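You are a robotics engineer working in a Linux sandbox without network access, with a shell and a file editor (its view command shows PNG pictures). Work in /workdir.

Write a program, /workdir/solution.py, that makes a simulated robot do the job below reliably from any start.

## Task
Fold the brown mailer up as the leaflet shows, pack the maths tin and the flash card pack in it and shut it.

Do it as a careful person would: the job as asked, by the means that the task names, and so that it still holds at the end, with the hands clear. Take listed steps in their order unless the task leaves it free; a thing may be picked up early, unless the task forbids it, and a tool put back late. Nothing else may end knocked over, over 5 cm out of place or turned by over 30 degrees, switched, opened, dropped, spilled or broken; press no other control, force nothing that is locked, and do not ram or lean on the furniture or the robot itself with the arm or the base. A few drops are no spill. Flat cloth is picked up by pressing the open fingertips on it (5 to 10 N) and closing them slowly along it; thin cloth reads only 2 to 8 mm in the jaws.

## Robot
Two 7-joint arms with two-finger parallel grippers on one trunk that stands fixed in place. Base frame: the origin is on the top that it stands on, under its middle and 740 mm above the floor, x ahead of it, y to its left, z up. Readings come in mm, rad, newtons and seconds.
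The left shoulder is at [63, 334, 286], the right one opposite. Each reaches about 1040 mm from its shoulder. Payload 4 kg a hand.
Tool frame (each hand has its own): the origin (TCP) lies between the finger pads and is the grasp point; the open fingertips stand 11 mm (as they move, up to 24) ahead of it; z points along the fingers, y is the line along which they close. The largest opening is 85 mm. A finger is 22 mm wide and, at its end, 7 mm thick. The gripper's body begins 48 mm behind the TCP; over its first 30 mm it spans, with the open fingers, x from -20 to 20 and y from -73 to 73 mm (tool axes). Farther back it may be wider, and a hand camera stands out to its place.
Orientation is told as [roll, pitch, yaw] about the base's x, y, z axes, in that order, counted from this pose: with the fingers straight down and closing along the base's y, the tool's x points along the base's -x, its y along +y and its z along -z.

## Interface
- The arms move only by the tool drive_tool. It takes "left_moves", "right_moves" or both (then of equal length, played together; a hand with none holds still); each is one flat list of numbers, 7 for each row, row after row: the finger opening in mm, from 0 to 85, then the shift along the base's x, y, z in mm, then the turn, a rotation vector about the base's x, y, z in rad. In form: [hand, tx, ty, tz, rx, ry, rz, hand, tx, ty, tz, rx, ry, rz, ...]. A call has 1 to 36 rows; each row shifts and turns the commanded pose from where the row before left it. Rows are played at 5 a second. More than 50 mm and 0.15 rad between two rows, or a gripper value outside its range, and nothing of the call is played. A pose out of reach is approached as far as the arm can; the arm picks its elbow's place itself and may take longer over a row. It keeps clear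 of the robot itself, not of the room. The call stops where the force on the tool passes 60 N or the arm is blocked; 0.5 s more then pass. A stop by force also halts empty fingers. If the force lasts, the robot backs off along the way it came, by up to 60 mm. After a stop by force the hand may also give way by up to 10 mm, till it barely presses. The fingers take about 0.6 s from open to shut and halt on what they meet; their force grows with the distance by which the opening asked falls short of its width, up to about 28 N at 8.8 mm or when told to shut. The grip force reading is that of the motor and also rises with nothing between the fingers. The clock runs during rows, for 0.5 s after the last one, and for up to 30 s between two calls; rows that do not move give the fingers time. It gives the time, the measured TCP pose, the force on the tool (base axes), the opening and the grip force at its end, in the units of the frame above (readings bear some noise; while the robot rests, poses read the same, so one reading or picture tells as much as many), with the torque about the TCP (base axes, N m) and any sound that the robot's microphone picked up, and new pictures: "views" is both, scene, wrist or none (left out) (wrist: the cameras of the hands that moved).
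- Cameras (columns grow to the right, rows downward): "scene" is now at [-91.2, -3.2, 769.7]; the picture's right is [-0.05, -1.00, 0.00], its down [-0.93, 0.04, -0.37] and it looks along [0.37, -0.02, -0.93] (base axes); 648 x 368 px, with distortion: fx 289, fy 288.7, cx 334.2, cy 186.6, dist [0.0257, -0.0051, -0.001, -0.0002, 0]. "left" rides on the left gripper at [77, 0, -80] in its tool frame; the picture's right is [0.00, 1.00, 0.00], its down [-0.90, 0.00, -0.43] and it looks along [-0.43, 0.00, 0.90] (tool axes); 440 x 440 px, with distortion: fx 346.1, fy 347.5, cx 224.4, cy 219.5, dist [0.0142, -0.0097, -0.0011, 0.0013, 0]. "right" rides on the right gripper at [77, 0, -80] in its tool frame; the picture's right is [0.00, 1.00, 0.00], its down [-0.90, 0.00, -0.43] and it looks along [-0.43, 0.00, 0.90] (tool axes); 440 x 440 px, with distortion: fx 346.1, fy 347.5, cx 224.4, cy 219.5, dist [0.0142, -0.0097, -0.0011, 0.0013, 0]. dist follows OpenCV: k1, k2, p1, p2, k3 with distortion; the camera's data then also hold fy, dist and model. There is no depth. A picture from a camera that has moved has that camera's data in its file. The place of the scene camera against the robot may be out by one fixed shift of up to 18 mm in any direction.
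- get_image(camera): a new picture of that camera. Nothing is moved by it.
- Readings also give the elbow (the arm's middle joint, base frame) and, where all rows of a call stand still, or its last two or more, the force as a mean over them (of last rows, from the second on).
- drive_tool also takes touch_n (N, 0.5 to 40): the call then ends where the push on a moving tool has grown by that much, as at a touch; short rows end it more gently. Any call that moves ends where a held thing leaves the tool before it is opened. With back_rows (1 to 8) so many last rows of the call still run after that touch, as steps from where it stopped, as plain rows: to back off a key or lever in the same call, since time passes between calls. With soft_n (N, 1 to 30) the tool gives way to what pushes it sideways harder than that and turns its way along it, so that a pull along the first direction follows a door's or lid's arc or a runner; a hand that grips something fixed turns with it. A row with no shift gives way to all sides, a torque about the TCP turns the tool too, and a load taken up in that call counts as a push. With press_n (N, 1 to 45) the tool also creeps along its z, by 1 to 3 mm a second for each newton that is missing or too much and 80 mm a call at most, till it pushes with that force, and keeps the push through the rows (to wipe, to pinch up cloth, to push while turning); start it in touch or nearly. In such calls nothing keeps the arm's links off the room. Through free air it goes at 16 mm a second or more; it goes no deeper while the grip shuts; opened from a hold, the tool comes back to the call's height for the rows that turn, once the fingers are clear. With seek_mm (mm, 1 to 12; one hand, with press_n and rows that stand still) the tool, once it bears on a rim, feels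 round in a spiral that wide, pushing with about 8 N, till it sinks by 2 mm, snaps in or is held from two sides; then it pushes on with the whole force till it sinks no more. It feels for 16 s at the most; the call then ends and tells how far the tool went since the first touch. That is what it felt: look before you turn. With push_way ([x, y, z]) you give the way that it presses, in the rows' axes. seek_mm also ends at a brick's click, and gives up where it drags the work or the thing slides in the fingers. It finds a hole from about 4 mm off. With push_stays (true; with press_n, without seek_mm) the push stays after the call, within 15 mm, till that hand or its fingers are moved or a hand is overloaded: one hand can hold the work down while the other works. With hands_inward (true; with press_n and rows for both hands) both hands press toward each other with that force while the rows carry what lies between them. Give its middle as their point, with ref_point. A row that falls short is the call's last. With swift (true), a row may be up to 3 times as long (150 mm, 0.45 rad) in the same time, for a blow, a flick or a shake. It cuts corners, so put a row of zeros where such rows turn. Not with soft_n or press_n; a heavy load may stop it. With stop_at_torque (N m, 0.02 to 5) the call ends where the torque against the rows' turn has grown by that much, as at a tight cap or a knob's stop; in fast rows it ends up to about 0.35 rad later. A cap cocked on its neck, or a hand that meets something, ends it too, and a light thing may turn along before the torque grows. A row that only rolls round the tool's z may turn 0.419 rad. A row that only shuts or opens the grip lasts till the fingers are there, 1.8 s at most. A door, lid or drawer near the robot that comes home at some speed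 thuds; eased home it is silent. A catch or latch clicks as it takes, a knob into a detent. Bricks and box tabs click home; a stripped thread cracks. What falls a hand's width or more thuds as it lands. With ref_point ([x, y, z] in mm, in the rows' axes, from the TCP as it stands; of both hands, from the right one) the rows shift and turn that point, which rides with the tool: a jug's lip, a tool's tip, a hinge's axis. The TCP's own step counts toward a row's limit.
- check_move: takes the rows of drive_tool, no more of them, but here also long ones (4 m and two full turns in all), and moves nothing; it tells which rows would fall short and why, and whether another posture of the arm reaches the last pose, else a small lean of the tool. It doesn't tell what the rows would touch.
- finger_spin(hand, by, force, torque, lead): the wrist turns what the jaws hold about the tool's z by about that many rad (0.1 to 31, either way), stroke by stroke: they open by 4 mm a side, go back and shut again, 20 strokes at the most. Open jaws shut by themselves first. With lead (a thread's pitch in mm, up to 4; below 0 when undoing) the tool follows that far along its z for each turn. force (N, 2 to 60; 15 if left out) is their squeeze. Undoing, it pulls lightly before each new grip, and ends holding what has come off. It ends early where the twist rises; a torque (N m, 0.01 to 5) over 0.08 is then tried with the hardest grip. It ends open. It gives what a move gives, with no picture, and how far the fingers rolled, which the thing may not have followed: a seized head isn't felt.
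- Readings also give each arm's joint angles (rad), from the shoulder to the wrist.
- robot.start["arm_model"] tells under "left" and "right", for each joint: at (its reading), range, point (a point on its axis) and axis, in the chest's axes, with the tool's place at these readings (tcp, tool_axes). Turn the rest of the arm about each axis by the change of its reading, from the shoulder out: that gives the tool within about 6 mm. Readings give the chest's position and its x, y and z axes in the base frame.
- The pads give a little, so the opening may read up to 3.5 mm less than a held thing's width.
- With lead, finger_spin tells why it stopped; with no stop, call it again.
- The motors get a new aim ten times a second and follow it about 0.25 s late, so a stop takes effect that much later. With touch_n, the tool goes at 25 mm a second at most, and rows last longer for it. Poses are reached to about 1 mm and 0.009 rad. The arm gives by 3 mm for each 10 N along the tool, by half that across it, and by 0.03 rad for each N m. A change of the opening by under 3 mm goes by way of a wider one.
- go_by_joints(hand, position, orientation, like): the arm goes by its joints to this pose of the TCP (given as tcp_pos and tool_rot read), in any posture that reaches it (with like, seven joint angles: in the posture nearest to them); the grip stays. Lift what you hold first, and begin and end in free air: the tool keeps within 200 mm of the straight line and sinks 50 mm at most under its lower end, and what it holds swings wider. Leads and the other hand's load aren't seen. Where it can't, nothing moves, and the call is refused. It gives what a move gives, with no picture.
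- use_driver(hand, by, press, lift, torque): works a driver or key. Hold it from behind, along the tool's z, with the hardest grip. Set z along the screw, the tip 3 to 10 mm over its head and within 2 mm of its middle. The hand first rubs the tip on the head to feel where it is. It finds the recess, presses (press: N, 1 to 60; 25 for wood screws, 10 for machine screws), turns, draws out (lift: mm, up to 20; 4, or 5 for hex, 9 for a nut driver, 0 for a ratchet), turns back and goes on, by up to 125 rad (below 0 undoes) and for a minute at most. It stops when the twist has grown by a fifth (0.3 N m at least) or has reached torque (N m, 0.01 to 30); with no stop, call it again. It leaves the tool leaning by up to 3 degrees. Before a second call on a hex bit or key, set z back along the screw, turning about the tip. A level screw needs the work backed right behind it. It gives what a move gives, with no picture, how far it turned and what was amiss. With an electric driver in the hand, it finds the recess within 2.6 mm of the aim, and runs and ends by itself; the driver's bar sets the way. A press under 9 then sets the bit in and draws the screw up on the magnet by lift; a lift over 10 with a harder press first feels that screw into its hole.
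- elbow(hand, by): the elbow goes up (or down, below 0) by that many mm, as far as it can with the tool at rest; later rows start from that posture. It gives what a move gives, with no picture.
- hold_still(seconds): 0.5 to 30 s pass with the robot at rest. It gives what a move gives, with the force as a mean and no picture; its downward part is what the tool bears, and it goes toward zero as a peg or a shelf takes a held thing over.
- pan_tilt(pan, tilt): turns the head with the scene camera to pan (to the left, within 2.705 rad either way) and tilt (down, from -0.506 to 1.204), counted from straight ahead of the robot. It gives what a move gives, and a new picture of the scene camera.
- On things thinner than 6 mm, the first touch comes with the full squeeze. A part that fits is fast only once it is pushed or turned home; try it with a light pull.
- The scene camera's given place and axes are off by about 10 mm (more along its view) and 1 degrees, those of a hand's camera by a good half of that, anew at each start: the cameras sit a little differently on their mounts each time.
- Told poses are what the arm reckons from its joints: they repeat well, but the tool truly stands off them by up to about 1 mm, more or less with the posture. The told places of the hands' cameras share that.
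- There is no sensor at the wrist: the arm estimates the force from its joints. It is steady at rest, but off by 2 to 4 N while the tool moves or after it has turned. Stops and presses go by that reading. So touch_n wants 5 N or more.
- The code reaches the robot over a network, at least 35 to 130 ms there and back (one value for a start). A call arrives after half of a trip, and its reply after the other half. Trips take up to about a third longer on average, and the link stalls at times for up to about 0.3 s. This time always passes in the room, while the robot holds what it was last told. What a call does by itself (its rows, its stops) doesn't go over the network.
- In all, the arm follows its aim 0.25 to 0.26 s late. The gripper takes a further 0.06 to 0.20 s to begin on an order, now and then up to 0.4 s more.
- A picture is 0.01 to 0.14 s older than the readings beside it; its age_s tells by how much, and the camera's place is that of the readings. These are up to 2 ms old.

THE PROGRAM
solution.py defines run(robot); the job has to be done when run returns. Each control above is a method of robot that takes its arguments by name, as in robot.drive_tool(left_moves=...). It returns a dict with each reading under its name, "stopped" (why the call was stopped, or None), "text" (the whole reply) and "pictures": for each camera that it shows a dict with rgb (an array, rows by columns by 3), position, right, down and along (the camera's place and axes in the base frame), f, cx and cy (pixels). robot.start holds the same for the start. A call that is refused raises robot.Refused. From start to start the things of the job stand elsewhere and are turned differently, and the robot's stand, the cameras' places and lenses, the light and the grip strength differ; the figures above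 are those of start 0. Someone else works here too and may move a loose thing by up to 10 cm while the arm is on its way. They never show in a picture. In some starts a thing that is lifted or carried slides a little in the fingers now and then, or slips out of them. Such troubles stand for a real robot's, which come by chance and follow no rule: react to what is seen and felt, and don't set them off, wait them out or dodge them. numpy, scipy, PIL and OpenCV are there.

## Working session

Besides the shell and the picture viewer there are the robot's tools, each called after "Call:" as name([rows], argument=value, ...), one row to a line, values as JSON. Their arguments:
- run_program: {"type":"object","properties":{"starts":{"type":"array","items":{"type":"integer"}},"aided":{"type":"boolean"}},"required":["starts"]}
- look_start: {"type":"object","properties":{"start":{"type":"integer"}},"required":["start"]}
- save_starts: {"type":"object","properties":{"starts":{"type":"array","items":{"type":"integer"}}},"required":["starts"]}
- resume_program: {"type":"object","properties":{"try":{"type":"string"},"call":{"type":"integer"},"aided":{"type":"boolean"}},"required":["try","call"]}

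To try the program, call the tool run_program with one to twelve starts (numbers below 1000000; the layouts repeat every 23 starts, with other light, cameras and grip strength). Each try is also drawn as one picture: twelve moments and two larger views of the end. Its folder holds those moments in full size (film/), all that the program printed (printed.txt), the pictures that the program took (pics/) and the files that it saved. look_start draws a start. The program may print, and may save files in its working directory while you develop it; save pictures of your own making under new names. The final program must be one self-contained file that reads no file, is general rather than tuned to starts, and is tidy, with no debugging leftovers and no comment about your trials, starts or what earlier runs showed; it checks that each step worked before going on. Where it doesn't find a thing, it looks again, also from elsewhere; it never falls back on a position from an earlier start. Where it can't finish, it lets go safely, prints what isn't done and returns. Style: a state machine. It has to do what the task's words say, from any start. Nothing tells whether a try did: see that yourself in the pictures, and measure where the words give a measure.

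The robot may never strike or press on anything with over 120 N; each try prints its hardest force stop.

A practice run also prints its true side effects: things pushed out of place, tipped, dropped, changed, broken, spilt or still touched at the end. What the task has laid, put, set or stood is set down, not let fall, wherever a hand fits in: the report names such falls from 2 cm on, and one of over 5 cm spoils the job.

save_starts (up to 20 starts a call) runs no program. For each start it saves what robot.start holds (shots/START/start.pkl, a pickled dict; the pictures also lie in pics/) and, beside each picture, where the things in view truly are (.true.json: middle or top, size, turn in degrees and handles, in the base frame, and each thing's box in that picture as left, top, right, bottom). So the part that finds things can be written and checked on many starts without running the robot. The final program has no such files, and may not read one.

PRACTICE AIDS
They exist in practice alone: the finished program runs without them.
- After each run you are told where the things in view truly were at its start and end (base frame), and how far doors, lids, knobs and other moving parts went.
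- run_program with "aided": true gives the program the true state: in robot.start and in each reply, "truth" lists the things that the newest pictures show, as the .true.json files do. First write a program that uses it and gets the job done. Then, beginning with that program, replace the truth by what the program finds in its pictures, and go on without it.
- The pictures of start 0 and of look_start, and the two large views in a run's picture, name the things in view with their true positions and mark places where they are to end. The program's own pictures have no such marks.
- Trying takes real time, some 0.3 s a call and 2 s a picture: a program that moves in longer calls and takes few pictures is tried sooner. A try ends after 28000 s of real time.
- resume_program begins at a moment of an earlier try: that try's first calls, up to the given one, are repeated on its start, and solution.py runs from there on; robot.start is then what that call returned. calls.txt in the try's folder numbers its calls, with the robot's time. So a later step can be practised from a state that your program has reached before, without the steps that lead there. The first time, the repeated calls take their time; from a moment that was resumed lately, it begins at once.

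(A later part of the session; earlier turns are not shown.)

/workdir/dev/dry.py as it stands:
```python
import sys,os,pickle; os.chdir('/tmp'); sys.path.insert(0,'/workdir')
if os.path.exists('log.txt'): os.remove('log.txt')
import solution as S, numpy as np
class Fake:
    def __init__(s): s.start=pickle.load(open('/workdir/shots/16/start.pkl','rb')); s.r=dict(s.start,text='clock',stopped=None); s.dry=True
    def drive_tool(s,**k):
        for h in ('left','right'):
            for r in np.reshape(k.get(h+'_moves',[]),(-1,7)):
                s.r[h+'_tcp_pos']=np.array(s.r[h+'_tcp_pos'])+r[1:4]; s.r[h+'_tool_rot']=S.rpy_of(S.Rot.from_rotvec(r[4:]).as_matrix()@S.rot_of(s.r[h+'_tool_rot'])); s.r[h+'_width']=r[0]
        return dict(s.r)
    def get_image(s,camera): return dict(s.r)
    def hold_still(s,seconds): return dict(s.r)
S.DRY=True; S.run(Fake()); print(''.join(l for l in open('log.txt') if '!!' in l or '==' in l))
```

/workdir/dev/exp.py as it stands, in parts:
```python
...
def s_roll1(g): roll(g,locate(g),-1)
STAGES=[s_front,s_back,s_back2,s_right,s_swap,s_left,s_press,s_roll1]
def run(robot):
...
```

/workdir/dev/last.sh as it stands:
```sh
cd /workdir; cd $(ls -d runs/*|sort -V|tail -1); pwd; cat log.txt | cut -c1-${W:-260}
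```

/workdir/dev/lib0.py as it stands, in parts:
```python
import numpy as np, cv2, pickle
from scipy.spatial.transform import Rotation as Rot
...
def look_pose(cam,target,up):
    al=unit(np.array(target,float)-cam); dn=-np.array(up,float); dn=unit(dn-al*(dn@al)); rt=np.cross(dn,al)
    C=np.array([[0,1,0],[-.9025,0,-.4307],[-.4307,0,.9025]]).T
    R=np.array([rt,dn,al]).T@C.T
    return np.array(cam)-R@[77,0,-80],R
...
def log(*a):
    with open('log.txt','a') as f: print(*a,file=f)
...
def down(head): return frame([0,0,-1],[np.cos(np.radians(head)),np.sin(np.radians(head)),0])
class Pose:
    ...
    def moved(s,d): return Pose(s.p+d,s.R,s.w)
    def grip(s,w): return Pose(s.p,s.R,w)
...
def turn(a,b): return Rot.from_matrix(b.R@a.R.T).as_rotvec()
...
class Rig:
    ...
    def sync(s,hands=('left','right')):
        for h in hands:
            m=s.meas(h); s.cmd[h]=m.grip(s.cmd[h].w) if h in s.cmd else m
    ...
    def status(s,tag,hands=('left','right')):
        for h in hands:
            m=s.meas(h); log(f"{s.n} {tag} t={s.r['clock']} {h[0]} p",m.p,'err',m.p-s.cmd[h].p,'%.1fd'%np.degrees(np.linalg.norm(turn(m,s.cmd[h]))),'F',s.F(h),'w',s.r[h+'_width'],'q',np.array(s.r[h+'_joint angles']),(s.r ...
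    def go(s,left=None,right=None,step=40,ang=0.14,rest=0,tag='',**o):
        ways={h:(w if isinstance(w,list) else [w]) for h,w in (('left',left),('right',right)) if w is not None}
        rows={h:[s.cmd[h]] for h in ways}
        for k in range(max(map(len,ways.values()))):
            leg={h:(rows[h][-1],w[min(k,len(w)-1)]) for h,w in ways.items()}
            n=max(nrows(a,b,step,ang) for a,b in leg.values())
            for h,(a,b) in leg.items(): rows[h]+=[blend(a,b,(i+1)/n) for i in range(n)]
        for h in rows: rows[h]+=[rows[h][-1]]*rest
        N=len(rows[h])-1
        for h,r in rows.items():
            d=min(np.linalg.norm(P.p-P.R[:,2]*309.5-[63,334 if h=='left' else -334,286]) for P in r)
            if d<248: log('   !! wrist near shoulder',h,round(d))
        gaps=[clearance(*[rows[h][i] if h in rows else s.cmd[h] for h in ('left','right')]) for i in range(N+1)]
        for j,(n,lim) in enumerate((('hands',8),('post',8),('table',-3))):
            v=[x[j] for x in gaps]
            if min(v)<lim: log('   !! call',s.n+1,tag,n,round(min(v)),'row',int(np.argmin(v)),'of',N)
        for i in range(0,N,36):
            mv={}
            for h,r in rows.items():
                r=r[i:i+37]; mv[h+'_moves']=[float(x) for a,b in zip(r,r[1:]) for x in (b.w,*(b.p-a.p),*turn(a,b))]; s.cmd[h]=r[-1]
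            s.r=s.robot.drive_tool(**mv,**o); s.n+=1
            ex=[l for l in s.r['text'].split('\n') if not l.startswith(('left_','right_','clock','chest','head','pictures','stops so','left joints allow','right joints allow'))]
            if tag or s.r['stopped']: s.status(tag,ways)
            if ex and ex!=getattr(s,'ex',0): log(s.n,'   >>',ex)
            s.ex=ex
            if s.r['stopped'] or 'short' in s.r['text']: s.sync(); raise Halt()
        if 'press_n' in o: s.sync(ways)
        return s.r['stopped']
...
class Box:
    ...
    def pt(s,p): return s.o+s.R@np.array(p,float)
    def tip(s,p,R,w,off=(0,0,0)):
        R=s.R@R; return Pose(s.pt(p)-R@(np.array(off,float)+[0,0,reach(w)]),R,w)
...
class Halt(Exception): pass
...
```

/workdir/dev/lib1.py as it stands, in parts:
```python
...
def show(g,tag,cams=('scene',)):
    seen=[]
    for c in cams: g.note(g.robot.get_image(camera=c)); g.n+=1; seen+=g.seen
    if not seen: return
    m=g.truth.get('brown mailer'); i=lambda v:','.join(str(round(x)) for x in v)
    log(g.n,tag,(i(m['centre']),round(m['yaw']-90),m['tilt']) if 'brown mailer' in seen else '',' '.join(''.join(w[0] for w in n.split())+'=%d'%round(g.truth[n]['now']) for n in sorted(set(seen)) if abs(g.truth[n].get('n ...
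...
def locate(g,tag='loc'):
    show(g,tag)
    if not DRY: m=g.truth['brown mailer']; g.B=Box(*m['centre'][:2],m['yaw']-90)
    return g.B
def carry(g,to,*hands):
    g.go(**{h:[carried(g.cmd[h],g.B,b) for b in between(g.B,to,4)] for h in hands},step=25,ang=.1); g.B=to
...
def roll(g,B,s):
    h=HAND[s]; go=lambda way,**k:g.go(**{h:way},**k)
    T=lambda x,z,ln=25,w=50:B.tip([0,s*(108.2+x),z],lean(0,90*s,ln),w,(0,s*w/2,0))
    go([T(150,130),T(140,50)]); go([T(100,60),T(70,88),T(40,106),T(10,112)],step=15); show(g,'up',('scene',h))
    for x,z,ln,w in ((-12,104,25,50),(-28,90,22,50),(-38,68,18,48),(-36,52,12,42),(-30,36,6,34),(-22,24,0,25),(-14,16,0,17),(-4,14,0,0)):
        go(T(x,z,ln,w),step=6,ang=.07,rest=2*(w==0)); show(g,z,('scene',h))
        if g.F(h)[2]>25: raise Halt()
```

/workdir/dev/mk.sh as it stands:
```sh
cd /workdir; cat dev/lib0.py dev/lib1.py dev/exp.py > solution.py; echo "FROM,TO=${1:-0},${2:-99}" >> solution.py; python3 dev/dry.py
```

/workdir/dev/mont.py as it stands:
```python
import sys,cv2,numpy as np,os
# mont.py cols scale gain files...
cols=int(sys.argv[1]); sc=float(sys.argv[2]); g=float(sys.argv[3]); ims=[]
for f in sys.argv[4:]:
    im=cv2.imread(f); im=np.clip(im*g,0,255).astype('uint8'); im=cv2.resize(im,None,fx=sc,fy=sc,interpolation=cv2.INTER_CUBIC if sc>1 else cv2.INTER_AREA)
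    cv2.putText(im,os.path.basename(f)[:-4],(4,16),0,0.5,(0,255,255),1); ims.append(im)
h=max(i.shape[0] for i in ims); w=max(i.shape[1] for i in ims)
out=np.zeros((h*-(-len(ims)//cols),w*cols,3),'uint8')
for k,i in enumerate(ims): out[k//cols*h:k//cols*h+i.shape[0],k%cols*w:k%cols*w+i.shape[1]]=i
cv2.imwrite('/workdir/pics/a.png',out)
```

```bash
. /workdir/dev/last.sh
```

```text
/workdir/runs/033_start16
7 pivot ('168,13,2', 11, 0) fw=14 | l e 1,0,0 F 6,-4,0 w 60.5 r e -1,-1,9 F 0,-3,30 w 0.0
11 scooped ('168,13,2', 11, 0) fw=45 | l e -1,-1,1 F 1,-4,0 w 60.5 r e 0,0,-1 F 6,1,3 w 0.0
13 pinched ('167,12,2', 11, 0) fw=90 | l e 0,-2,1 F 2,-3,2 w 2.7 r e 0,0,-1 F 7,0,2 w 0.0
== 0 s_front ends at call 14
15 loc ('267,4,2', 55, 0) fw=90 | l e 0,-2,1 F 2,-2,1 w 2.7 r e 0,0,-1 F 7,0,2 w 0.0
18 under ('265,8,41', 55, 12) bw=3 fw=84 riw=3 rwt=3 | l e 0,0,1 F 2,1,-1 w 2.7 r e 0,-1,-2 F 3,1,0 w 0.0
20 released ('265,5,9', 54, 6) fw=48 | l e 1,0,1 F 2,-3,-1 w 50.0 r e 0,0,-2 F 1,1,0 w 0.0
23 hold ('265,6,2', 54, 0) bw=10 fw=48 l=7 | l e 0,-2,6 F 1,-2,14 w 0.0 r e 0,0,-2 F 2,1,-1 w 0.0
25 90 ('265,6,2', 54, 0) bw=85 fw=48 l=9 | l e 0,-2,6 F 2,-2,14 w 0.0 r e -1,1,-1 F 1,0,1 w 0.0
28 free ('265,6,2', 54, 0) bw=33 fw=48 | l e 0,-1,1 F 2,-1,-1 w 0.0 r e 0,0,-1 F 3,2,2 w 0.0
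30 pinched ('264,5,2', 54, 0) bw=32 fw=90 | l e 0,-1,3 F 4,-2,4 w 2.7 r e 0,0,-1 F 1,3,2 w 0.0
== 1 s_back ends at call 30
31 loc ('264,5,2', 54, 0) bw=32 fw=90 | l e 0,-1,3 F 4,-2,4 w 2.7 r e 0,0,-1 F 1,3,2 w 0.0
34 137 ('265,5,2', 54, 0) bw=135 fw=42 | l e 1,1,3 F 3,4,7 w 3.2 r e -1,0,-1 F 2,-2,4 w 0.0
36 rest ('264,5,2', 54, 0) bw=74 fw=89 | l e 0,-1,3 F 4,-3,9 w 2.7 r e 0,1,-1 F 3,1,2 w 0.0
== 2 s_back2 ends at call 37
38 loc ('263,5,2', 54, 0) bw=72 fw=89 | l e -1,-1,3 F 4,-3,5 w 2.7 r e 0,2,-1 F 5,1,4 w 0.0
40 loc ('250,-10,2', 30, 0) bw=68 fw=90 | l e -2,0,3 F 2,0,10 w 3.2 r e 0,1,0 F 3,2,4 w 0.0
43 ear ('251,-10,2', 30, 0) bw=67 fw=90 lfe=152 | l e -1,0,3 F 2,0,9 w 3.2 r e 0,1,-1 F 4,1,4 w 0.0
45 ear free ('251,-10,2', 30, 0) bw=67 fw=90 lfe=83 | l e -1,0,3 F 2,0,11 w 2.7 r e 0,1,0 F 6,2,4 w 0.0
48 ear ('251,-9,2', 30, 0) bw=66 fw=90 lbe=148 lfe=83 | l e 0,0,2 F 3,-3,5 w 2.7 r e 0,1,-1 F 6,0,5 w 0.0
50 ear free ('251,-10,2', 30, 0) fw=90 lbe=80 lfe=83 | l e 0,0,2 F 1,0,9 w 2.7 r e 0,1,-1 F 5,2,4 w 0.0
53 tilt ('251,-8,28', 30, 9) bw=66 fw=85 lbe=80 lfe=83 rwt=4 | l e 0,0,1 F 3,-2,2 w 2.7 r e 1,1,-1 F 4,2,5 w 0.0
57 up ('250,-10,2', 30, 0) fw=90 lbe=86 lfe=89 liw=5 low=82 lwt=6 | l e 0,0,3 F 4,-2,6 w 2.7 r e 1,1,-1 F 4,0,3 w 0.0
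59 rest ('250,-10,2', 30, 0) bw=66 fw=90 lbe=80 lfe=86 low=39 | l e 0,0,3 F 4,-2,5 w 2.7 r e 0,1,-1 F 6,2,3 w 0.0
== 3 s_right ends at call 59
60 loc ('250,-10,2', 30, 0) bw=66 fw=90 lbe=80 lfe=86 low=39 | l e 0,0,3 F 4,-2,5 w 2.7 r e 0,1,-1 F 6,2,3 w 0.0
63 loc ('241,-1,2', 0, 0) bw=66 fw=89 lbe=80 lfe=85 low=38 | l e -1,0,3 F 0,-1,6 w 3.2 r e 0,1,-2 F 4,1,4 w 40.5
66 swapped ('241,0,2', 0, 0) bw=66 fw=90 lbe=80 lfe=86 low=38 | l e 0,-1,0 F 1,-2,-1 w 40.0 r e 1,2,2 F 5,1,7 w 2.7
== 4 s_swap ends at call 68
69 loc ('255,9,2', -25, 0) bw=66 fw=90 lbe=80 lfe=86 low=38 | l e -1,0,0 F 3,-2,-1 w 0.0 r e 1,1,2 F 4,0,7 w 2.7
72 ear ('255,9,2', -26, 0) bw=66 fw=90 lbe=80 lfe=86 low=38 rfe=153 | l e 0,-1,1 F 1,-2,0 w 0.0 r e 0,0,2 F 4,0,8 w 3.2
74 ear free ('254,9,2', -25, 0) bw=66 fw=90 lbe=80 lfe=86 low=38 rfe=83 | l e 1,0,1 F 1,-3,-2 w 0.0 r e 0,1,2 F 4,0,7 w 2.7
77 ear ('254,9,2', -25, 0) bw=65 fw=90 lbe=80 lfe=86 low=38 rbe=145 | l e 0,0,0 F 2,-3,-1 w 0.0 r e 0,1,2 F 3,1,11 w 2.7
79 ear free ('254,9,2', -25, 0) fw=90 lbe=80 lfe=86 low=38 rbe=79 rfe=83 | l e 1,0,0 F 1,-3,0 w 0.0 r e 0,1,2 F 2,1,7 w 2.7
82 tilt ('254,9,25', -25, 11) bw=65 fw=82 lbe=80 lfe=83 low=38 rbe=79 rfe=83 | l e 1,0,0 F 2,-2,-1 w 0.0 r e 0,2,-1 F 1,0,4 w 2.7
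86 up ('254,10,2', -25, 0) fw=89 lbe=80 lfe=85 low=37 rbe=86 rfe=89 riw=5 row=82 rwt=6 | l e 1,0,0 F 1,-2,-1 w 0.0 r e 0,2,2 F 2,0,11 w 2.7
88 rest ('254,10,2', -25, 0) bw=65 fw=90 lbe=80 lfe=85 low=37 rbe=79 rfe=86 row=39 | l e 1,-1,-1 F 2,-3,-1 w 0.0 r e 0,2,2 F 2,1,11 w 2.7
== 5 s_left ends at call 88
89 loc ('254,10,2', -25, 0) bw=65 fw=90 lbe=80 lfe=85 low=37 rbe=79 rfe=86 row=39 | l e 1,-1,-1 F 2,-3,-1 w 0.0 r e 0,2,2 F 2,1,11 w 2.7
92 loc ('231,-9,2', 14, 0) fw=89 lbe=80 lfe=85 low=37 rbe=78 rfe=85 row=38 | l e 0,-1,0 F 4,-1,0 w 84.8 r e 0,1,2 F 2,0,10 w 3.2
95 above ('231,-9,2', 14, 0) bw=65 fw=89 lbe=80 lfe=85 low=37 rbe=78 rfe=85 row=38 | l e 0,-2,0 F 2,-1,0 w 84.8 r e 0,1,2 F 1,1,8 w 3.2
98 66 ('231,-9,2', 14, 0) fw=89 lbe=80 lfe=85 low=37 rbe=78 rfe=85 row=38 | l e 0,-2,1 F 2,-1,3 w 85.6 r e 0,1,2 F 2,0,10 w 3.2
101 63 ('230,-9,2', 15, 0) fw=89 lbe=80 lfe=85 low=37 rbe=78 rfe=85 row=38 | l e 0,-2,1 F 1,-1,3 w 85.6 r e 0,2,2 F 2,0,10 w 2.7
104 58 ('230,-9,2', 15, 0) bw=83 fw=89 lfe=85 low=37 rbe=79 rfe=85 row=38 | l e 0,-2,2 F 1,-1,6 w 86.4 r e 0,2,2 F 1,1,11 w 2.7
107 54 ('230,-9,2', 15, 0) bw=85 fw=90 lfe=86 low=37 rbe=79 rfe=86 row=35 | l e 1,-2,4 F 5,1,12 w 87.5 r e -1,2,2 F 1,2,11 w 2.7
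109 held ('230,-9,2', 15, 0) bw=86 fw=90 rbe=79 rfe=86 row=35 | l e 1,-2,4 F 4,1,11 w 87.5 r e 0,1,-1 F 5,1,2 w 50.0
== 6 s_press ends at call 109
110 loc ('230,-9,2', 15, 0) bw=86 fw=90 rbe=79 rfe=86 row=35 | l e 1,-2,4 F 4,1,11 w 87.5 r e 0,1,-1 F 5,1,2 w 50.0
114 up ('230,-10,3', 15, 1) bw=86 fw=91 lfe=90 liw=4 low=87 lwt=4 rbe=80 rfe=87 row=35 | l e 1,-2,4 F 4,1,10 w 87.5 r e 0,2,-1 F 4,2,2 w 50.0
117 104 ('230,-10,2', 15, 0) fw=91 lfe=90 liw=12 low=90 lwt=14 rbe=80 rfe=87 row=35 | l e 1,-2,4 F 4,0,9 w 87.5 r e 0,1,-1 F 6,0,3 w 50.0
120 90 ('230,-10,2', 15, 0) fw=91 lfe=90 liw=13 low=90 lwt=42 rbe=80 rfe=87 row=35 | l e 1,-3,4 F 4,0,9 w 87.5 r e 0,2,-1 F 4,0,4 w 50.0
123 68 ('230,-10,2', 15, 0) fw=91 lfe=90 liw=11 low=90 lwt=77 rbe=80 rfe=87 row=34 | l e 1,-3,4 F 4,0,9 w 87.5 r e 0,2,0 F 5,-1,5 w 48.3
126 52 ('230,-10,2', 15, 0) fw=91 lfe=90 liw=13 low=90 lwt=98 rbe=80 rfe=87 row=34 | l e 1,-3,4 F 4,0,8 w 87.5 r e 0,2,0 F 5,0,5 w 42.9
129 36 ('230,-10,2', 15, 0) fw=91 lfe=90 liw=39 low=90 lwt=99 rbe=80 rfe=87 row=34 | l e 1,-3,4 F 4,0,8 w 87.5 r e 0,2,0 F 5,3,6 w 34.0
130  t=206.2 r p [ 255.5 -102.8   49.8] err [-0.   1.5  2. ] 0.4d F [5.6 2.2 4.9] w 25.7 q [ 0.9  0.5  0.   2.3 -0.1  0.3 -0.5] stopped in row 2 (right hand): the held thing left the tool; the commanded pose is now the measured one
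130    >> ['stopped in row 2 (right hand): the held thing left the tool; the commanded pose is now the measured one']
```

```bash
cd /workdir; python3 - <<'E'
s=open('dev/lib0.py').read()
a=s.index("        for i in range(0,N,36):"); b=s.index("        if 'press_n' in o: s.sync(ways)")
s=s[:a]+'''        i=0
        while i<N:
            mv={}
            for h,r in rows.items():
                r=[s.cmd[h]]+r[i+1:i+37]; mv[h+'_moves']=[float(x) for a,b in zip(r,r[1:]) for x in (b.w,*(b.p-a.p),*turn(a,b))]; s.cmd[h]=r[-1]
            s.r=s.robot.drive_tool(**mv,**o); s.n+=1
            ex=[l for l in s.r['text'].split('\\n') if not l.startswith(('left_','right_','clock','chest','head','pictures','stops so','left joints allow','right joints allow','stopped'))]
            if tag or s.r['stopped']: s.status(tag,ways)
            if ex: log(s.n,'   >>',ex)
            if 'left the tool' in (s.r['stopped'] or ''):
                s.sync(ways); i+=int(re.search(r'row (\\d+)',s.r['stopped']).group(1))-1; continue
            if s.r['stopped'] or 'short' in s.r['text']: s.sync(); raise Halt()
            i+=36
'''+s[b:]
s=s.replace("import numpy as np, cv2, pickle","import numpy as np, cv2, pickle, re")
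open('dev/lib0.py','w').write(s)
s=open('dev/exp.py').read()
s=s.replace("STAGES=[","""def s_roll2(g):
    B=locate(g); g.go(left=[g.cmd['left'].moved([0,0,100]),B.tip([20,170,170],down(30),50)]); show(g,'free')
    carry(g,Box(230,10,-15),'left','right'); roll(g,locate(g),1)
    g.go(**{h:[g.cmd[h].grip(35)]*3+[g.cmd[h].grip(35).moved([0,0,90])] for h in g.cmd}); show(g,'done',('scene','left','right'))
STAGES=[""").replace("s_roll1]","s_roll1,s_roll2]")
open('dev/exp.py','w').write(s)
E
sh dev/mk.sh 7|tail -4
```

```text
== 6 s_press ends at call 109
== 7 s_roll1 ends at call 138
== 8 s_roll2 ends at call 175
```

Call:
resume_program(try="033_start16", call=109, aided=true)

```text
start 16: the program crashed; ended at 211 s after 33 calls; force stops 0; side effects: kit box left side is still touched; kit box left inner is still touched; picture: runs/034_start16/film.png
truly, at the start (base frame, mm): brown mailer middle [171.0, 14.0, 2.0], turned 100.0 degrees; maths tin middle [202.0, -367.0, 9.0], turned -158.0 degrees; brown mailer inside top [167.0, 13.0, 3.0], turned 100.0 degrees; flash card pack middle [217.0, 353.0, 9.0], turned 176.0 degrees; brown mailer left front ear middle [290.0, -103.0, 2.0], turned to -0.0 degrees (shut 90.0, open 0.0); brown mailer left inner wall middle [207.0, -192.0, 2.0], turned to 0.0 degrees (shut 90.0, open 0.0); brown mailer left wall top middle [201.0, -159.0, 2.0], turned to 0.0 degrees (shut 90.0, open 0.0); brown mailer front wall middle [268.0, 30.0, 2.0], turned to 0.0 degrees (shut 90.0, open 0.0); brown mailer left outer wall middle [195.0, -124.0, 2.0], turned to 0.0 degrees (shut 90.0, open 0.0); brown mailer right front ear middle [244.0, 163.0, 2.0], turned to -0.0 degrees (shut 90.0, open 0.0); brown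 mailer right outer wall middle [147.0, 152.0, 2.0], turned to 0.0 degrees (shut 90.0, open 0.0); brown mailer right wall top middle [141.0, 186.0, 2.0], turned to 0.0 degrees (shut 90.0, open 0.0); brown mailer left back ear middle [99.0, -136.0, 2.0], turned to 0.0 degrees (shut 90.0, open 0.0); brown mailer right inner wall middle [136.0, 220.0, 2.0], turned to 0.0 degrees (shut 90.0, open 0.0)
truly, at the end (base frame, mm): brown mailer middle [229.0, -9.0, 2.0], turned 105.0 degrees; maths tin middle [187.0, -333.0, 9.0], turned -147.0 degrees; brown mailer inside top [225.0, -10.0, 3.0], turned 105.0 degrees; flash card pack middle [217.0, 353.0, 9.0], turned 176.0 degrees; brown mailer left inner wall middle [253.0, -101.0, 35.0], turned to 85.2 degrees (shut 90.0, open 0.0); brown mailer left outer wall middle [257.0, -114.0, 33.0], turned to 89.0 degrees (shut 90.0, open 0.0); brown mailer left wall top middle [256.0, -111.0, 65.0], turned to 82.3 degrees (shut 90.0, open 0.0); brown mailer left front ear middle [295.0, -100.0, 35.0], turned to 89.4 degrees (shut 90.0, open 0.0); brown mailer right outer wall middle [194.0, 121.0, 19.0], turned to 33.7 degrees (shut 90.0, open 0.0); brown mailer right wall top middle [187.0, 149.0, 38.0], turned to 1.1 degrees (shut 90.0, open 0.0); brown mailer right inner wall middle [180.0, 176.0, 59.0], turned to 1.2 degrees (shut 90.0, open 0.0); brown mailer right lid wing middle [121.0, 87.0, 130.0], turned to 1.0 degrees (shut 90.0, open 0.0); brown mailer left lid wing middle [183.0, -146.0, 130.0], turned to 1.2 degrees (shut 90.0, open 0.0); brown mailer front wall middle [296.0, 9.0, 33.0], turned to 84.1 degrees (shut 90.0, open 0.0); brown mailer back wall middle [162.0, -27.0, 33.0], turned to 84.3 degrees (shut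 90.0, open 0.0); brown mailer lid middle [152.0, -29.0, 129.0], turned to -0.1 degrees (shut 90.0, open 0.0)
truly, parts that move: brown mailer left front ear turns from 90 (shut) to 0 (open) degrees: -0 at the start, -0 to 152.2 on the way, 89.4 at the end; brown mailer left inner wall turns from 90 (shut) to 0 (open) degrees: 0 at the start, 0 to 85.2 on the way, 85.2 at the end; brown mailer left wall top turns from 90 (shut) to 0 (open) degrees: 0 at the start, 0 to 97.8 on the way, 82.3 at the end; brown mailer front wall turns from 90 (shut) to 0 (open) degrees: 0 at the start, 0 to 90.7 on the way, 84.1 at the end; brown mailer left outer wall turns from 90 (shut) to 0 (open) degrees: 0 at the start, 0 to 90.4 on the way, 89 at the end; brown mailer right front ear turns from 90 (shut) to 0 (open) degrees: -0 at the start, -0 to 152.6 on the way, 86.7 at the end; brown mailer right outer wall turns from 90 (shut) to 0 (open) degrees: 0 at the start, 0 to 81.6 on the way, 33.7 at the end; brown mailer right wall top turns from 90 (shut) to 0 (open) degrees: 0 at the start, 0 to 7.2 on the way, 1.1 at the end
Traceback (most recent call last):
  File "solution.py", line 235, in run
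    try: f(g)
         ~^^^
  File "solution.py", line 224, in s_roll2
    B=locate(g); g.go(left=[g.cmd['left'].moved([0,0,100]),B.tip([20,170,170],down(30),50)]); show(g,'free')
                 ~~~~^^^^^^^^^^^^^^^^^^^^^^^^^^^^^^^^^^^^^^^^^^^^^^^^^^^^^^^^^^^^^^^^^^^^^^^
  File "solution.py", line 67, in go
    s.r=s.robot.drive_tool(**mv,**o); s.n+=1
        ~~~~~~~~~~~~~~~~~~^^^^^^^^^^
Refused: row 1 steps farther than a row can; nothing moved
```

```bash
. /workdir/dev/last.sh
```

```text
/workdir/runs/034_start16
1 loc ('230,-9,2', 15, 0) bw=86 fw=90 lfe=86 low=37 row=35 | l e 0,0,0 F 4,0,11 w 87.5 r e 0,0,0 F 5,1,2 w 50.0
5 up ('230,-9,3', 15, 1) bw=86 fw=91 lfe=89 liw=4 low=86 lwt=4 rbe=80 rfe=86 row=35 | l e 0,0,0 F 4,1,10 w 87.5 r e 0,0,-1 F 4,2,2 w 50.0
8 104 ('230,-10,2', 15, 0) bw=86 fw=91 lfe=90 liw=12 low=90 lwt=14 rbe=80 rfe=87 row=35 | l e 0,0,0 F 4,0,10 w 87.5 r e 0,0,0 F 6,0,4 w 50.0
11 90 ('230,-10,2', 15, 0) bw=86 fw=91 lfe=90 liw=13 low=90 lwt=40 rbe=80 rfe=87 row=35 | l e 0,0,0 F 4,0,9 w 87.5 r e 0,0,0 F 5,1,5 w 50.0
14 68 ('230,-10,2', 15, 0) bw=86 fw=91 lfe=90 liw=11 low=90 lwt=76 rbe=80 rfe=87 row=34 | l e 0,0,0 F 3,0,9 w 87.5 r e 0,1,0 F 6,0,5 w 48.3
17 52 ('230,-10,2', 15, 0) bw=86 fw=91 lfe=90 liw=14 low=89 lwt=98 row=34 | l e 0,0,0 F 4,0,9 w 87.5 r e 0,0,0 F 4,2,5 w 42.4
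20 36 ('230,-10,2', 15, 0) bw=86 fw=91 lfe=90 liw=40 low=89 lwt=98 row=34 | l e 0,0,0 F 4,0,9 w 87.5 r e 0,1,0 F 5,5,5 w 34.8
21  t=206.3 r p [ 255.6 -103.8   47.7] err [ 0.1  0.5 -0.1] 0.5d F [6.  1.8 3.2] w 25.1 q [ 0.9  0.5  0.   2.3 -0.1  0.3 -0.5] stopped in row 2 (right hand): the held thing left the tool; the commanded pose is now the measured one
24 24 ('229,-10,2', 15, 0) bw=86 fw=87 lfe=90 liw=60 low=89 lwt=98 row=34 | l e 1,0,2 F 3,1,6 w 86.4 r e 0,1,0 F 7,1,4 w 25.7
27 16 ('229,-10,2', 15, 0) bw=86 fw=86 lfe=90 liw=69 low=89 lwt=94 row=34 | l e 1,-1,2 F 3,0,6 w 86.4 r e 0,3,7 F 0,5,22 w 21.9
30 14 ('229,-10,2', 15, 0) bw=86 fw=86 lfe=90 liw=74 low=89 lwt=90 row=34 | l e 1,-1,2 F 3,0,6 w 86.4 r e -1,4,10 F -1,4,24 w 21.3
== 7 s_roll1 ends at call 30
31 loc ('229,-10,2', 15, 0) bw=86 fw=86 lfe=90 liw=74 low=89 lwt=90 row=34 | l e 1,-1,2 F 3,0,6 w 86.4 r e -1,4,10 F -1,4,24 w 21.3
32  t=210.6 l p [213.3  95.3  94.7] err [  9.  -64.1 -96.3] 59.2d F [ 2.6 -0.7  0.1] w 84.8 q [ 1.1  0.3  0.1  2.3 -0.   0.5 -2.8] stopped in row 3 (left hand): the held thing left the tool; the commanded pose is now the measured one
```

```bash
cd /workdir/runs/034_start16/pics; python3 /workdir/dev/mont.py 3 1.1 1.7 $(ls *right.png | tail -3)
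```

```text
(no output)
```

View /workdir/pics/a.png

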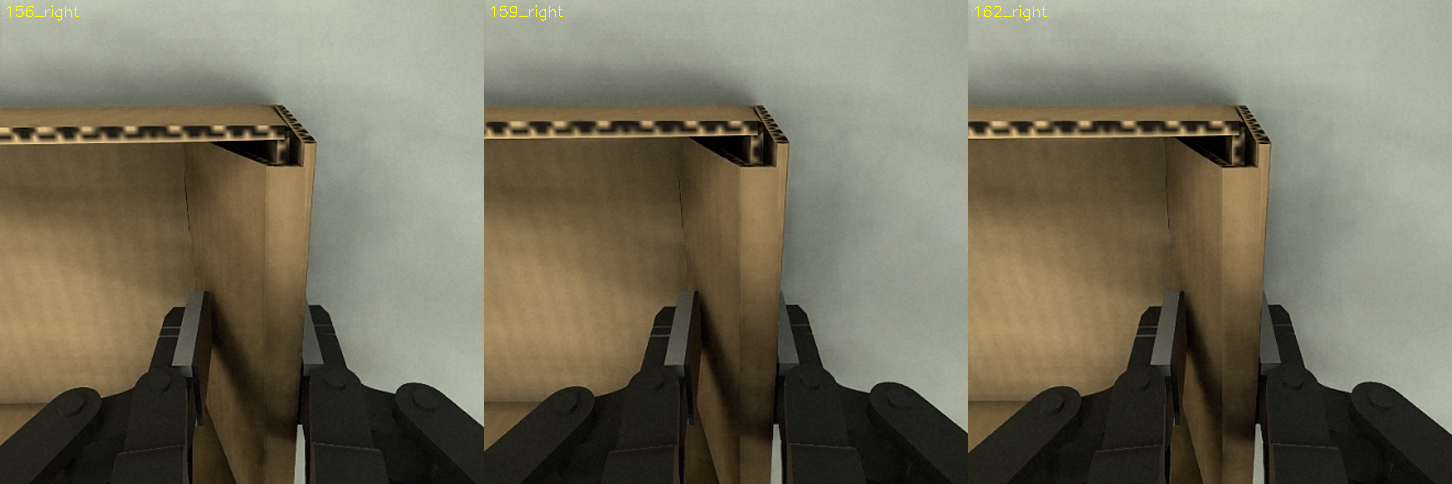

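```bash
cd /workdir; python3 - <<'E'
s=open('dev/lib0.py').read()
s=s.replace("""s.sync(ways); i+=int(re.search(r'row (\\d+)',s.r['stopped']).group(1))-1; continue""","""s.sync(ways); i+=int(re.search(r'row (\\d+)',s.r['stopped']).group(1))
                return s.go(**{h:r[i:] for h,r in rows.items()},step=step+.01,ang=ang+.001,**o)""")
open('dev/lib0.py','w').write(s)
s=open('dev/lib1.py').read()
a=s.index("    go([T(150,130),T(140,50)])")
s=s[:a]+'''    go([T(150,130),T(140,50)]); go([T(100,60),T(70,88),T(40,106),T(10,112)],step=15)
    go([T(*k) for k in ((-12,104,25,50),(-28,90,22,50),(-38,68,18,48),(-36,52,12,42),(-33,36,6,37),(-28,17,0,31))],step=6,ang=.07); show(g,'deep')
    for k in ((-20,18,0,22),(-13,19,0,14),(-4,20,0,0),(-4,20,4,0),(-4,20,-3,0),(-4,18,0,0)):
        go(T(*k),step=4,rest=2); show(g,k)
'''
open('dev/lib1.py','w').write(s)
E
sh dev/mk.sh 7|tail -4
```

```text
== 6 s_press ends at call 109
== 7 s_roll1 ends at call 126
== 8 s_roll2 ends at call 151
```

Call:
resume_program(try="033_start16", call=109, aided=true)

```text
start 16: the program ran to its end; ended at 238 s after 43 calls; force stops 0; side effects: none; picture: runs/035_start16/film.png
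truly, at the start (base frame, mm): brown mailer middle [171.0, 14.0, 2.0], turned 100.0 degrees; maths tin middle [202.0, -367.0, 9.0], turned -158.0 degrees; brown mailer inside top [167.0, 13.0, 3.0], turned 100.0 degrees; flash card pack middle [217.0, 353.0, 9.0], turned 176.0 degrees; brown mailer left front ear middle [290.0, -103.0, 2.0], turned to -0.0 degrees (shut 90.0, open 0.0); brown mailer left inner wall middle [207.0, -192.0, 2.0], turned to 0.0 degrees (shut 90.0, open 0.0); brown mailer left wall top middle [201.0, -159.0, 2.0], turned to 0.0 degrees (shut 90.0, open 0.0); brown mailer front wall middle [268.0, 30.0, 2.0], turned to 0.0 degrees (shut 90.0, open 0.0); brown mailer left outer wall middle [195.0, -124.0, 2.0], turned to 0.0 degrees (shut 90.0, open 0.0); brown mailer right front ear middle [244.0, 163.0, 2.0], turned to -0.0 degrees (shut 90.0, open 0.0); brown mailer right outer wall middle [147.0, 152.0, 2.0], turned to 0.0 degrees (shut 90.0, open 0.0); brown mailer right wall top middle [141.0, 186.0, 2.0], turned to 0.0 degrees (shut 90.0, open 0.0); brown mailer left back ear middle [99.0, -136.0, 2.0], turned to 0.0 degrees (shut 90.0, open 0.0); brown mailer right inner wall middle [136.0, 220.0, 2.0], turned to 0.0 degrees (shut 90.0, open 0.0)
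truly, at the end (base frame, mm): brown mailer middle [230.0, 10.0, 2.0], turned 75.0 degrees; maths tin middle [187.0, -333.0, 9.0], turned -147.0 degrees; brown mailer inside top [226.0, 11.0, 3.0], turned 75.0 degrees; flash card pack middle [217.0, 353.0, 9.0], turned 176.0 degrees; brown mailer right wall top middle [257.0, 112.0, 66.0], turned to 73.5 degrees (shut 90.0, open 0.0); brown mailer left wall top middle [203.0, -91.0, 65.0], turned to 75.6 degrees (shut 90.0, open 0.0); brown mailer right lid wing middle [188.0, 146.0, 131.0], turned to 1.0 degrees (shut 90.0, open 0.0); brown mailer left lid wing middle [127.0, -87.0, 131.0], turned to 1.1 degrees (shut 90.0, open 0.0); brown mailer right inner wall middle [256.0, 109.0, 35.0], turned to 105.6 degrees (shut 90.0, open 0.0); brown mailer right outer wall middle [257.0, 115.0, 33.0], turned to 89.8 degrees (shut 90.0, open 0.0); brown mailer left inner wall middle [204.0, -88.0, 35.0], turned to 103.5 degrees (shut 90.0, open 0.0); brown mailer left outer wall middle [202.0, -94.0, 33.0], turned to 89.9 degrees (shut 90.0, open 0.0); brown mailer right front ear middle [295.0, 102.0, 35.0], turned to 89.6 degrees (shut 90.0, open 0.0); brown mailer left front ear middle [242.0, -101.0, 35.0], turned to 89.6 degrees (shut 90.0, open 0.0); brown mailer lid middle [157.0, 30.0, 129.0], turned to -0.2 degrees (shut 90.0, open 0.0); brown mailer back wall middle [164.0, 28.0, 33.0], turned to 86.3 degrees (shut 90.0, open 0.0)
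truly, parts that move: brown mailer left front ear turns from 90 (shut) to 0 (open) degrees: -0 at the start, -0 to 90 on the way, 89.6 at the end; brown mailer left inner wall turns from 90 (shut) to 0 (open) degrees: 0 at the start, 0 to 109.4 on the way, 103.5 at the end; brown mailer left wall top turns from 90 (shut) to 0 (open) degrees: 0 at the start, 0 to 97.8 on the way, 75.6 at the end; brown mailer front wall turns from 90 (shut) to 0 (open) degrees: 0 at the start, 0 to 90.8 on the way, 83.8 at the end; brown mailer left outer wall turns from 90 (shut) to 0 (open) degrees: 0 at the start, 0 to 90.4 on the way, 89.9 at the end; brown mailer right front ear turns from 90 (shut) to 0 (open) degrees: -0 at the start, -0 to 90 on the way, 89.6 at the end; brown mailer right outer wall turns from 90 (shut) to 0 (open) degrees: 0 at the start, 0 to 90.4 on the way, 89.8 at the end; brown mailer right wall top turns from 90 (shut) to 0 (open) degrees: 0 at the start, 0 to 90.4 on the way, 73.5 at the end
```

```bash
. /workdir/dev/last.sh
```

```text
/workdir/runs/035_start16
1 loc ('230,-9,2', 15, 0) bw=86 fw=90 rbe=79 rfe=86 row=35 | l e 0,0,0 F 4,0,11 w 87.5 r e 0,0,0 F 5,1,2 w 50.0
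5 deep ('230,-10,2', 15, 0) fw=91 lbe=90 lfe=90 liw=57 low=89 lwt=98 rbe=80 rfe=87 row=34 | l e 0,0,0 F 4,0,9 w 87.5 r e 0,1,0 F 6,3,2 w 32.1
7 (-20, 18, 0, 22) ('230,-10,2', 15, 0) fw=91 lbe=90 lfe=90 liw=66 low=89 lwt=96 rbe=80 rfe=87 row=32 | l e 0,0,-1 F 4,-1,8 w 87.5 r e -1,1,-1 F 5,5,0 w 25.1
9 (-13, 19, 0, 14) ('229,-11,2', 15, 0) lbe=90 lfe=90 liw=91 low=89 lwt=79 rbe=79 rfe=86 row=31 | l e 0,-1,-1 F 2,-1,8 w 87.2 r e -1,0,0 F 7,-1,5 w 18.4
11 (-4, 20, 0, 0) ('229,-9,2', 15, 0) lbe=90 lfe=90 liw=109 low=90 lwt=71 rbe=80 rfe=88 row=30 | l e 0,0,-1 F 2,-1,7 w 87.2 r e 0,0,-1 F 4,0,3 w 9.2
13 (-4, 20, 4, 0) ('229,-9,2', 15, 0) lbe=90 lfe=90 liw=109 low=90 lwt=71 rbe=80 rfe=87 row=30 | l e 0,-1,-1 F 2,-2,7 w 87.2 r e 0,0,-1 F 4,4,6 w 10.5
15 (-4, 20, -3, 0) ('229,-9,2', 15, 0) lbe=90 lfe=90 liw=105 low=90 lwt=76 rbe=80 rfe=87 row=30 | l e 0,0,-1 F 2,-1,8 w 87.2 r e 0,0,1 F 4,-2,4 w 9.7
17 (-4, 18, 0, 0) ('229,-8,2', 15, 0) lbe=90 lfe=90 liw=105 low=90 lwt=75 rbe=80 rfe=87 row=30 | l e 0,0,-1 F 3,-1,8 w 87.2 r e 0,0,1 F 5,1,13 w 9.2
== 7 s_roll1 ends at call 17
18 loc ('229,-8,2', 15, 0) lbe=90 lfe=90 liw=105 low=90 lwt=75 rbe=80 rfe=87 row=30 | l e 0,0,-1 F 3,-1,8 w 87.2 r e 0,0,1 F 5,1,13 w 9.2
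19  t=211.3 l p [212.2  96.3  92.6] err [  7.9 -65.1 -98.4] 59.1d F [ 2.3 -1.   0.2] w 84.8 q [ 1.   0.3  0.1  2.3 -0.1  0.5 -2.8] stopped in row 3 (left hand): the held thing left the tool; the commanded pose is now the measured one
21 free ('229,-8,2', 15, 0) bw=87 fw=84 lbe=90 lfe=90 liw=105 low=90 lwt=75 | l e 0,0,-1 F 3,-3,0 w 50.5 r e 0,1,1 F 6,1,2 w 9.2
23 loc ('230,10,2', -15, 0) bw=87 fw=84 lbe=90 lfe=90 liw=105 low=90 lwt=75 | l e 0,0,-1 F 3,-2,0 w 50.5 r e 0,1,1 F 6,3,1 w 9.2
27 deep ('230,10,2', -15, 0) bw=86 lbe=90 lfe=90 liw=105 low=90 lwt=75 rbe=90 rfe=90 riw=65 row=90 rwt=90 | l e 0,-1,0 F 2,-3,2 w 31.3 r e 0,1,1 F 6,1,1 w 9.2
29 (-20, 18, 0, 22) ('230,10,2', -15, 0) lbe=90 lfe=90 liw=105 low=90 lwt=75 rbe=90 rfe=90 riw=75 row=89 rwt=89 | l e -1,0,-2 F 4,-1,0 w 23.2 r e 0,1,1 F 4,0,3 w 9.2
31 (-13, 19, 0, 14) ('230,11,2', -15, 0) lbe=90 lfe=90 liw=105 low=90 lwt=75 rbe=90 rfe=90 riw=94 row=89 rwt=77 | l e -1,0,-1 F 4,-1,0 w 17.6 r e 0,1,1 F 6,1,1 w 9.2
33 (-4, 20, 0, 0) ('230,10,2', -15, 0) lbe=90 lfe=90 liw=105 low=90 lwt=75 rbe=90 rfe=90 riw=111 row=90 rwt=69 | l e -1,1,-2 F 4,1,-1 w 9.2 r e 0,1,1 F 6,-3,2 w 9.2
35 (-4, 20, 4, 0) ('230,11,2', -15, 0) lbe=90 lfe=90 liw=105 low=90 lwt=75 rbe=90 rfe=90 riw=110 row=90 rwt=70 | l e -1,1,-2 F 4,-2,3 w 10.5 r e 1,2,2 F 4,0,6 w 9.2
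37 (-4, 20, -3, 0) ('230,9,2', -15, 0) lbe=90 lfe=90 liw=105 low=90 lwt=76 rbe=90 rfe=90 riw=106 row=90 rwt=74 | l e 0,0,0 F 5,1,1 w 9.7 r e 0,0,1 F 6,-1,2 w 9.2
39 (-4, 18, 0, 0) ('229,9,2', -15, 0) lbe=90 lfe=90 liw=105 low=90 lwt=75 rbe=90 rfe=90 riw=107 row=90 rwt=73 | l e -1,0,0 F 6,-1,4 w 9.2 r e 0,0,1 F 6,-1,2 w 9.2
43 done ('230,10,2', -15, 0) bw=86 lbe=90 lfe=90 liw=104 low=90 lwt=76 rbe=90 rfe=90 riw=106 row=90 rwt=74 | l e -1,1,-1 F 4,-2,-1 w 34.8 r e 0,1,1 F 5,2,1 w 35.1
== 8 s_roll2 ends at call 43
```

```bash
cd /workdir; python3 - <<'E'
s=open('dev/exp.py').read()
s=s.replace("STAGES=[","""def s_seat(g):
    B=locate(g); T=lambda s,z:B.tip([5,s*103,z],down(0),0)
    for z in (90,69,66,64,62,60,80):
        g.go(left=T(1,z),right=T(-1,z),step=10); show(g,z); log('      ',{k:v for k,v in g.r.items() if not k.startswith(('left','right','chest','head','text','pict','truth'))})
    log(g.r['text'])
    p,R=look_pose(B.pt([170,-60,170]),B.pt([0,60,20]),[0,0,-1]); g.go(left=B.tip([50,220,200],down(0),85),right=[Pose(p,R,85).moved([0,0,60]),Pose(p,R,85)]); show(g,'look',('scene','right'))
STAGES=[""").replace("s_roll2]","s_roll2,s_seat]")
open('dev/exp.py','w').write(s)
E
sh dev/mk.sh 9|tail -4; grep -il click runs/035_start16/*.txt
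```

```text
== 7 s_roll1 ends at call 126
== 8 s_roll2 ends at call 151
== 9 s_seat ends at call 169
```

Call:
resume_program(try="035_start16", call=152, aided=true)

```text
start 16: the program ran to its end; ended at 248 s after 18 calls; force stops 0; side effects: none; picture: runs/036_start16/film.png
truly, at the start (base frame, mm): brown mailer middle [171.0, 14.0, 2.0], turned 100.0 degrees; maths tin middle [202.0, -367.0, 9.0], turned -158.0 degrees; brown mailer inside top [167.0, 13.0, 3.0], turned 100.0 degrees; flash card pack middle [217.0, 353.0, 9.0], turned 176.0 degrees; brown mailer left front ear middle [290.0, -103.0, 2.0], turned to -0.0 degrees (shut 90.0, open 0.0); brown mailer left inner wall middle [207.0, -192.0, 2.0], turned to 0.0 degrees (shut 90.0, open 0.0); brown mailer left wall top middle [201.0, -159.0, 2.0], turned to 0.0 degrees (shut 90.0, open 0.0); brown mailer front wall middle [268.0, 30.0, 2.0], turned to 0.0 degrees (shut 90.0, open 0.0); brown mailer left outer wall middle [195.0, -124.0, 2.0], turned to 0.0 degrees (shut 90.0, open 0.0); brown mailer right front ear middle [244.0, 163.0, 2.0], turned to -0.0 degrees (shut 90.0, open 0.0); brown mailer right outer wall middle [147.0, 152.0, 2.0], turned to 0.0 degrees (shut 90.0, open 0.0); brown mailer right wall top middle [141.0, 186.0, 2.0], turned to 0.0 degrees (shut 90.0, open 0.0); brown mailer left back ear middle [99.0, -136.0, 2.0], turned to 0.0 degrees (shut 90.0, open 0.0); brown mailer right inner wall middle [136.0, 220.0, 2.0], turned to 0.0 degrees (shut 90.0, open 0.0)
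truly, at the end (base frame, mm): brown mailer middle [230.0, 10.0, 2.0], turned 75.0 degrees; maths tin middle [187.0, -333.0, 9.0], turned -147.0 degrees; brown mailer inside top [226.0, 11.0, 3.0], turned 75.0 degrees; flash card pack middle [217.0, 353.0, 9.0], turned 176.0 degrees; brown mailer front wall middle [297.0, -7.0, 33.0], turned to 84.2 degrees (shut 90.0, open 0.0); brown mailer left wall top middle [203.0, -91.0, 65.0], turned to 81.1 degrees (shut 90.0, open 0.0); brown mailer right wall top middle [257.0, 112.0, 65.0], turned to 81.3 degrees (shut 90.0, open 0.0); brown mailer right front ear middle [295.0, 102.0, 35.0], turned to 89.5 degrees (shut 90.0, open 0.0); brown mailer lid middle [153.0, 31.0, 129.0], turned to -0.3 degrees (shut 90.0, open 0.0); brown mailer left inner wall middle [204.0, -87.0, 35.0], turned to 98.2 degrees (shut 90.0, open 0.0); brown mailer right inner wall middle [256.0, 109.0, 35.0], turned to 98.0 degrees (shut 90.0, open 0.0); brown mailer right outer wall middle [257.0, 115.0, 33.0], turned to 89.6 degrees (shut 90.0, open 0.0); brown mailer right lid wing middle [184.0, 147.0, 130.0], turned to 1.0 degrees (shut 90.0, open 0.0); brown mailer back wall middle [162.0, 28.0, 33.0], turned to 84.3 degrees (shut 90.0, open 0.0); brown mailer right back ear middle [218.0, 122.0, 35.0], turned to 89.5 degrees (shut 90.0, open 0.0); brown mailer tuck flap middle [143.0, 33.0, 221.0], turned to -0.3 degrees (shut 90.0, open 0.0)
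truly, parts that move: brown mailer left front ear turns from 90 (shut) to 0 (open) degrees: -0 at the start, -0 to 90.3 on the way, 89.6 at the end; brown mailer left inner wall turns from 90 (shut) to 0 (open) degrees: 0 at the start, 0 to 109.4 on the way, 98.2 at the end; brown mailer left wall top turns from 90 (shut) to 0 (open) degrees: 0 at the start, 0 to 97.8 on the way, 81.1 at the end; brown mailer front wall turns from 90 (shut) to 0 (open) degrees: 0 at the start, 0 to 90.8 on the way, 84.2 at the end; brown mailer left outer wall turns from 90 (shut) to 0 (open) degrees: 0 at the start, 0 to 90.4 on the way, 90 at the end; brown mailer right front ear turns from 90 (shut) to 0 (open) degrees: -0 at the start, -0 to 90 on the way, 89.5 at the end; brown mailer right outer wall turns from 90 (shut) to 0 (open) degrees: 0 at the start, 0 to 90.4 on the way, 89.6 at the end; brown mailer right wall top turns from 90 (shut) to 0 (open) degrees: 0 at the start, 0 to 90.4 on the way, 81.3 at the end
```

```bash
. /workdir/dev/last.sh
```

```text
/workdir/runs/036_start16
1 loc ('230,10,2', -15, 0) lfe=90 liw=104 low=90 lwt=76 rbe=90 rfe=90 riw=106 row=90 rwt=74 | l e 0,0,0 F 4,-2,-1 w 34.8 r e 0,0,0 F 6,2,1 w 35.1
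3 90 ('230,10,2', -15, 0) lfe=90 liw=104 low=90 lwt=76 rbe=90 rfe=90 riw=106 row=90 rwt=74 | l e 0,0,0 F 3,-2,0 w 0.0 r e 1,0,0 F 5,2,2 w 0.0
       {'stopped': None, 'clock': 239.7}
5 69 ('230,10,2', -15, 0) fw=84 lfe=90 liw=104 low=90 lwt=76 rbe=90 rfe=90 riw=106 row=90 rwt=74 | l e 0,0,0 F 4,-3,-1 w 0.0 r e 1,-1,0 F 6,2,2 w 0.0
       {'stopped': None, 'clock': 240.9}
7 66 ('230,10,2', -15, 0) fw=84 lfe=90 liw=102 low=90 lwt=77 rbe=90 rfe=90 riw=103 row=90 rwt=76 | l e 0,-1,2 F 4,-3,3 w 0.0 r e 1,0,1 F 6,1,7 w 0.0
       {'stopped': None, 'clock': 241.7}
8    >> ['heard: click, click, click, click']
9 64 ('230,10,2', -15, 0) fw=84 lfe=90 liw=99 low=90 lwt=80 rbe=90 rfe=90 riw=99 row=90 rwt=80 | l e 0,-1,3 F 3,-3,6 w 0.0 r e 1,1,3 F 4,1,11 w 0.0
       {'stopped': None, 'clock': 242.5, 'heard': 'click, click, click, click'}
11 62 ('230,10,2', -15, 0) fw=84 lfe=90 liw=99 low=90 lwt=80 rbe=90 rfe=90 riw=99 row=90 rwt=80 | l e 0,-1,5 F 2,-3,10 w 0.0 r e 1,1,5 F 4,1,16 w 0.0
       {'stopped': None, 'clock': 243.3}
13 60 ('230,10,2', -15, 0) fw=84 lfe=90 liw=98 low=90 lwt=81 rbe=90 rfe=90 riw=98 row=90 rwt=81 | l e 0,-1,7 F 2,-2,16 w 0.0 r e 1,1,7 F 4,1,22 w 0.0
       {'stopped': None, 'clock': 244.2}
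15 80 ('230,10,2', -15, 0) lfe=90 liw=98 low=90 lwt=81 rbe=90 rfe=90 riw=98 row=90 rwt=81 | l e 0,0,1 F 4,-2,-1 w 0.0 r e 1,0,0 F 6,1,2 w 0.0
       {'stopped': None, 'clock': 245.2}
clock: 245.2
left_tcp_pos: [261.6, 107.9, 104.4]
left_tool_rot: [0.002, 0.0, 2.875]
left_contact_force: [3.6, -1.9, -1.3]
left_ft_torque: [0.19, 0.33, -0.44]
left_width: 0.0
left_grasp_force: 25.8
left_joint angles: [1.136, 0.342, 0.387, 2.278, -0.246, 0.559, -0.291]
left_elbow: [126.1, 202.1, 681.0]
right_tcp_pos: [209.1, -90.9, 103.8]
right_tool_rot: [-0.003, 0.0, 2.878]
right_contact_force: [5.6, 1.4, 2.5]
right_ft_torque: [-0.14, 1.15, -0.45]
right_width: 0.0
right_grasp_force: 27.9
right_joint angles: [1.234, 0.305, 0.278, 2.332, -0.169, 0.517, -1.084]
right_elbow: [108.1, -210.9, 686.1]
left joints allow a turn about the tool's z of: [5.061, -3.84]
right joints allow a turn about the tool's z of: [2.793, -5.934]
chest position: [0.0, 0.1, 285.9]
chest axes: [[1.0, 0.0, 0.0], [0.0, 1.0, 0.0], [0.0, 0.0, 1.0]]
head pan, tilt: [-0.066, 1.178]
18 look ('230,10,2', -15, 0) bw=84 fw=84 lfe=90 liw=98 low=90 lwt=81 rbe=90 rfe=90 riw=98 row=90 rwt=81 | l e 0,0,0 F 3,-2,-1 w 84.8 r e 1,0,0 F 5,1,4 w 84.8
== 9 s_seat ends at call 18
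```

```bash
cd /workdir/runs/036_start16/pics; python3 /workdir/dev/mont.py 2 1.2 1.7 $(ls *right.png | tail -1) $(ls *scene.png | tail -1)
```

```text
(no output)
```

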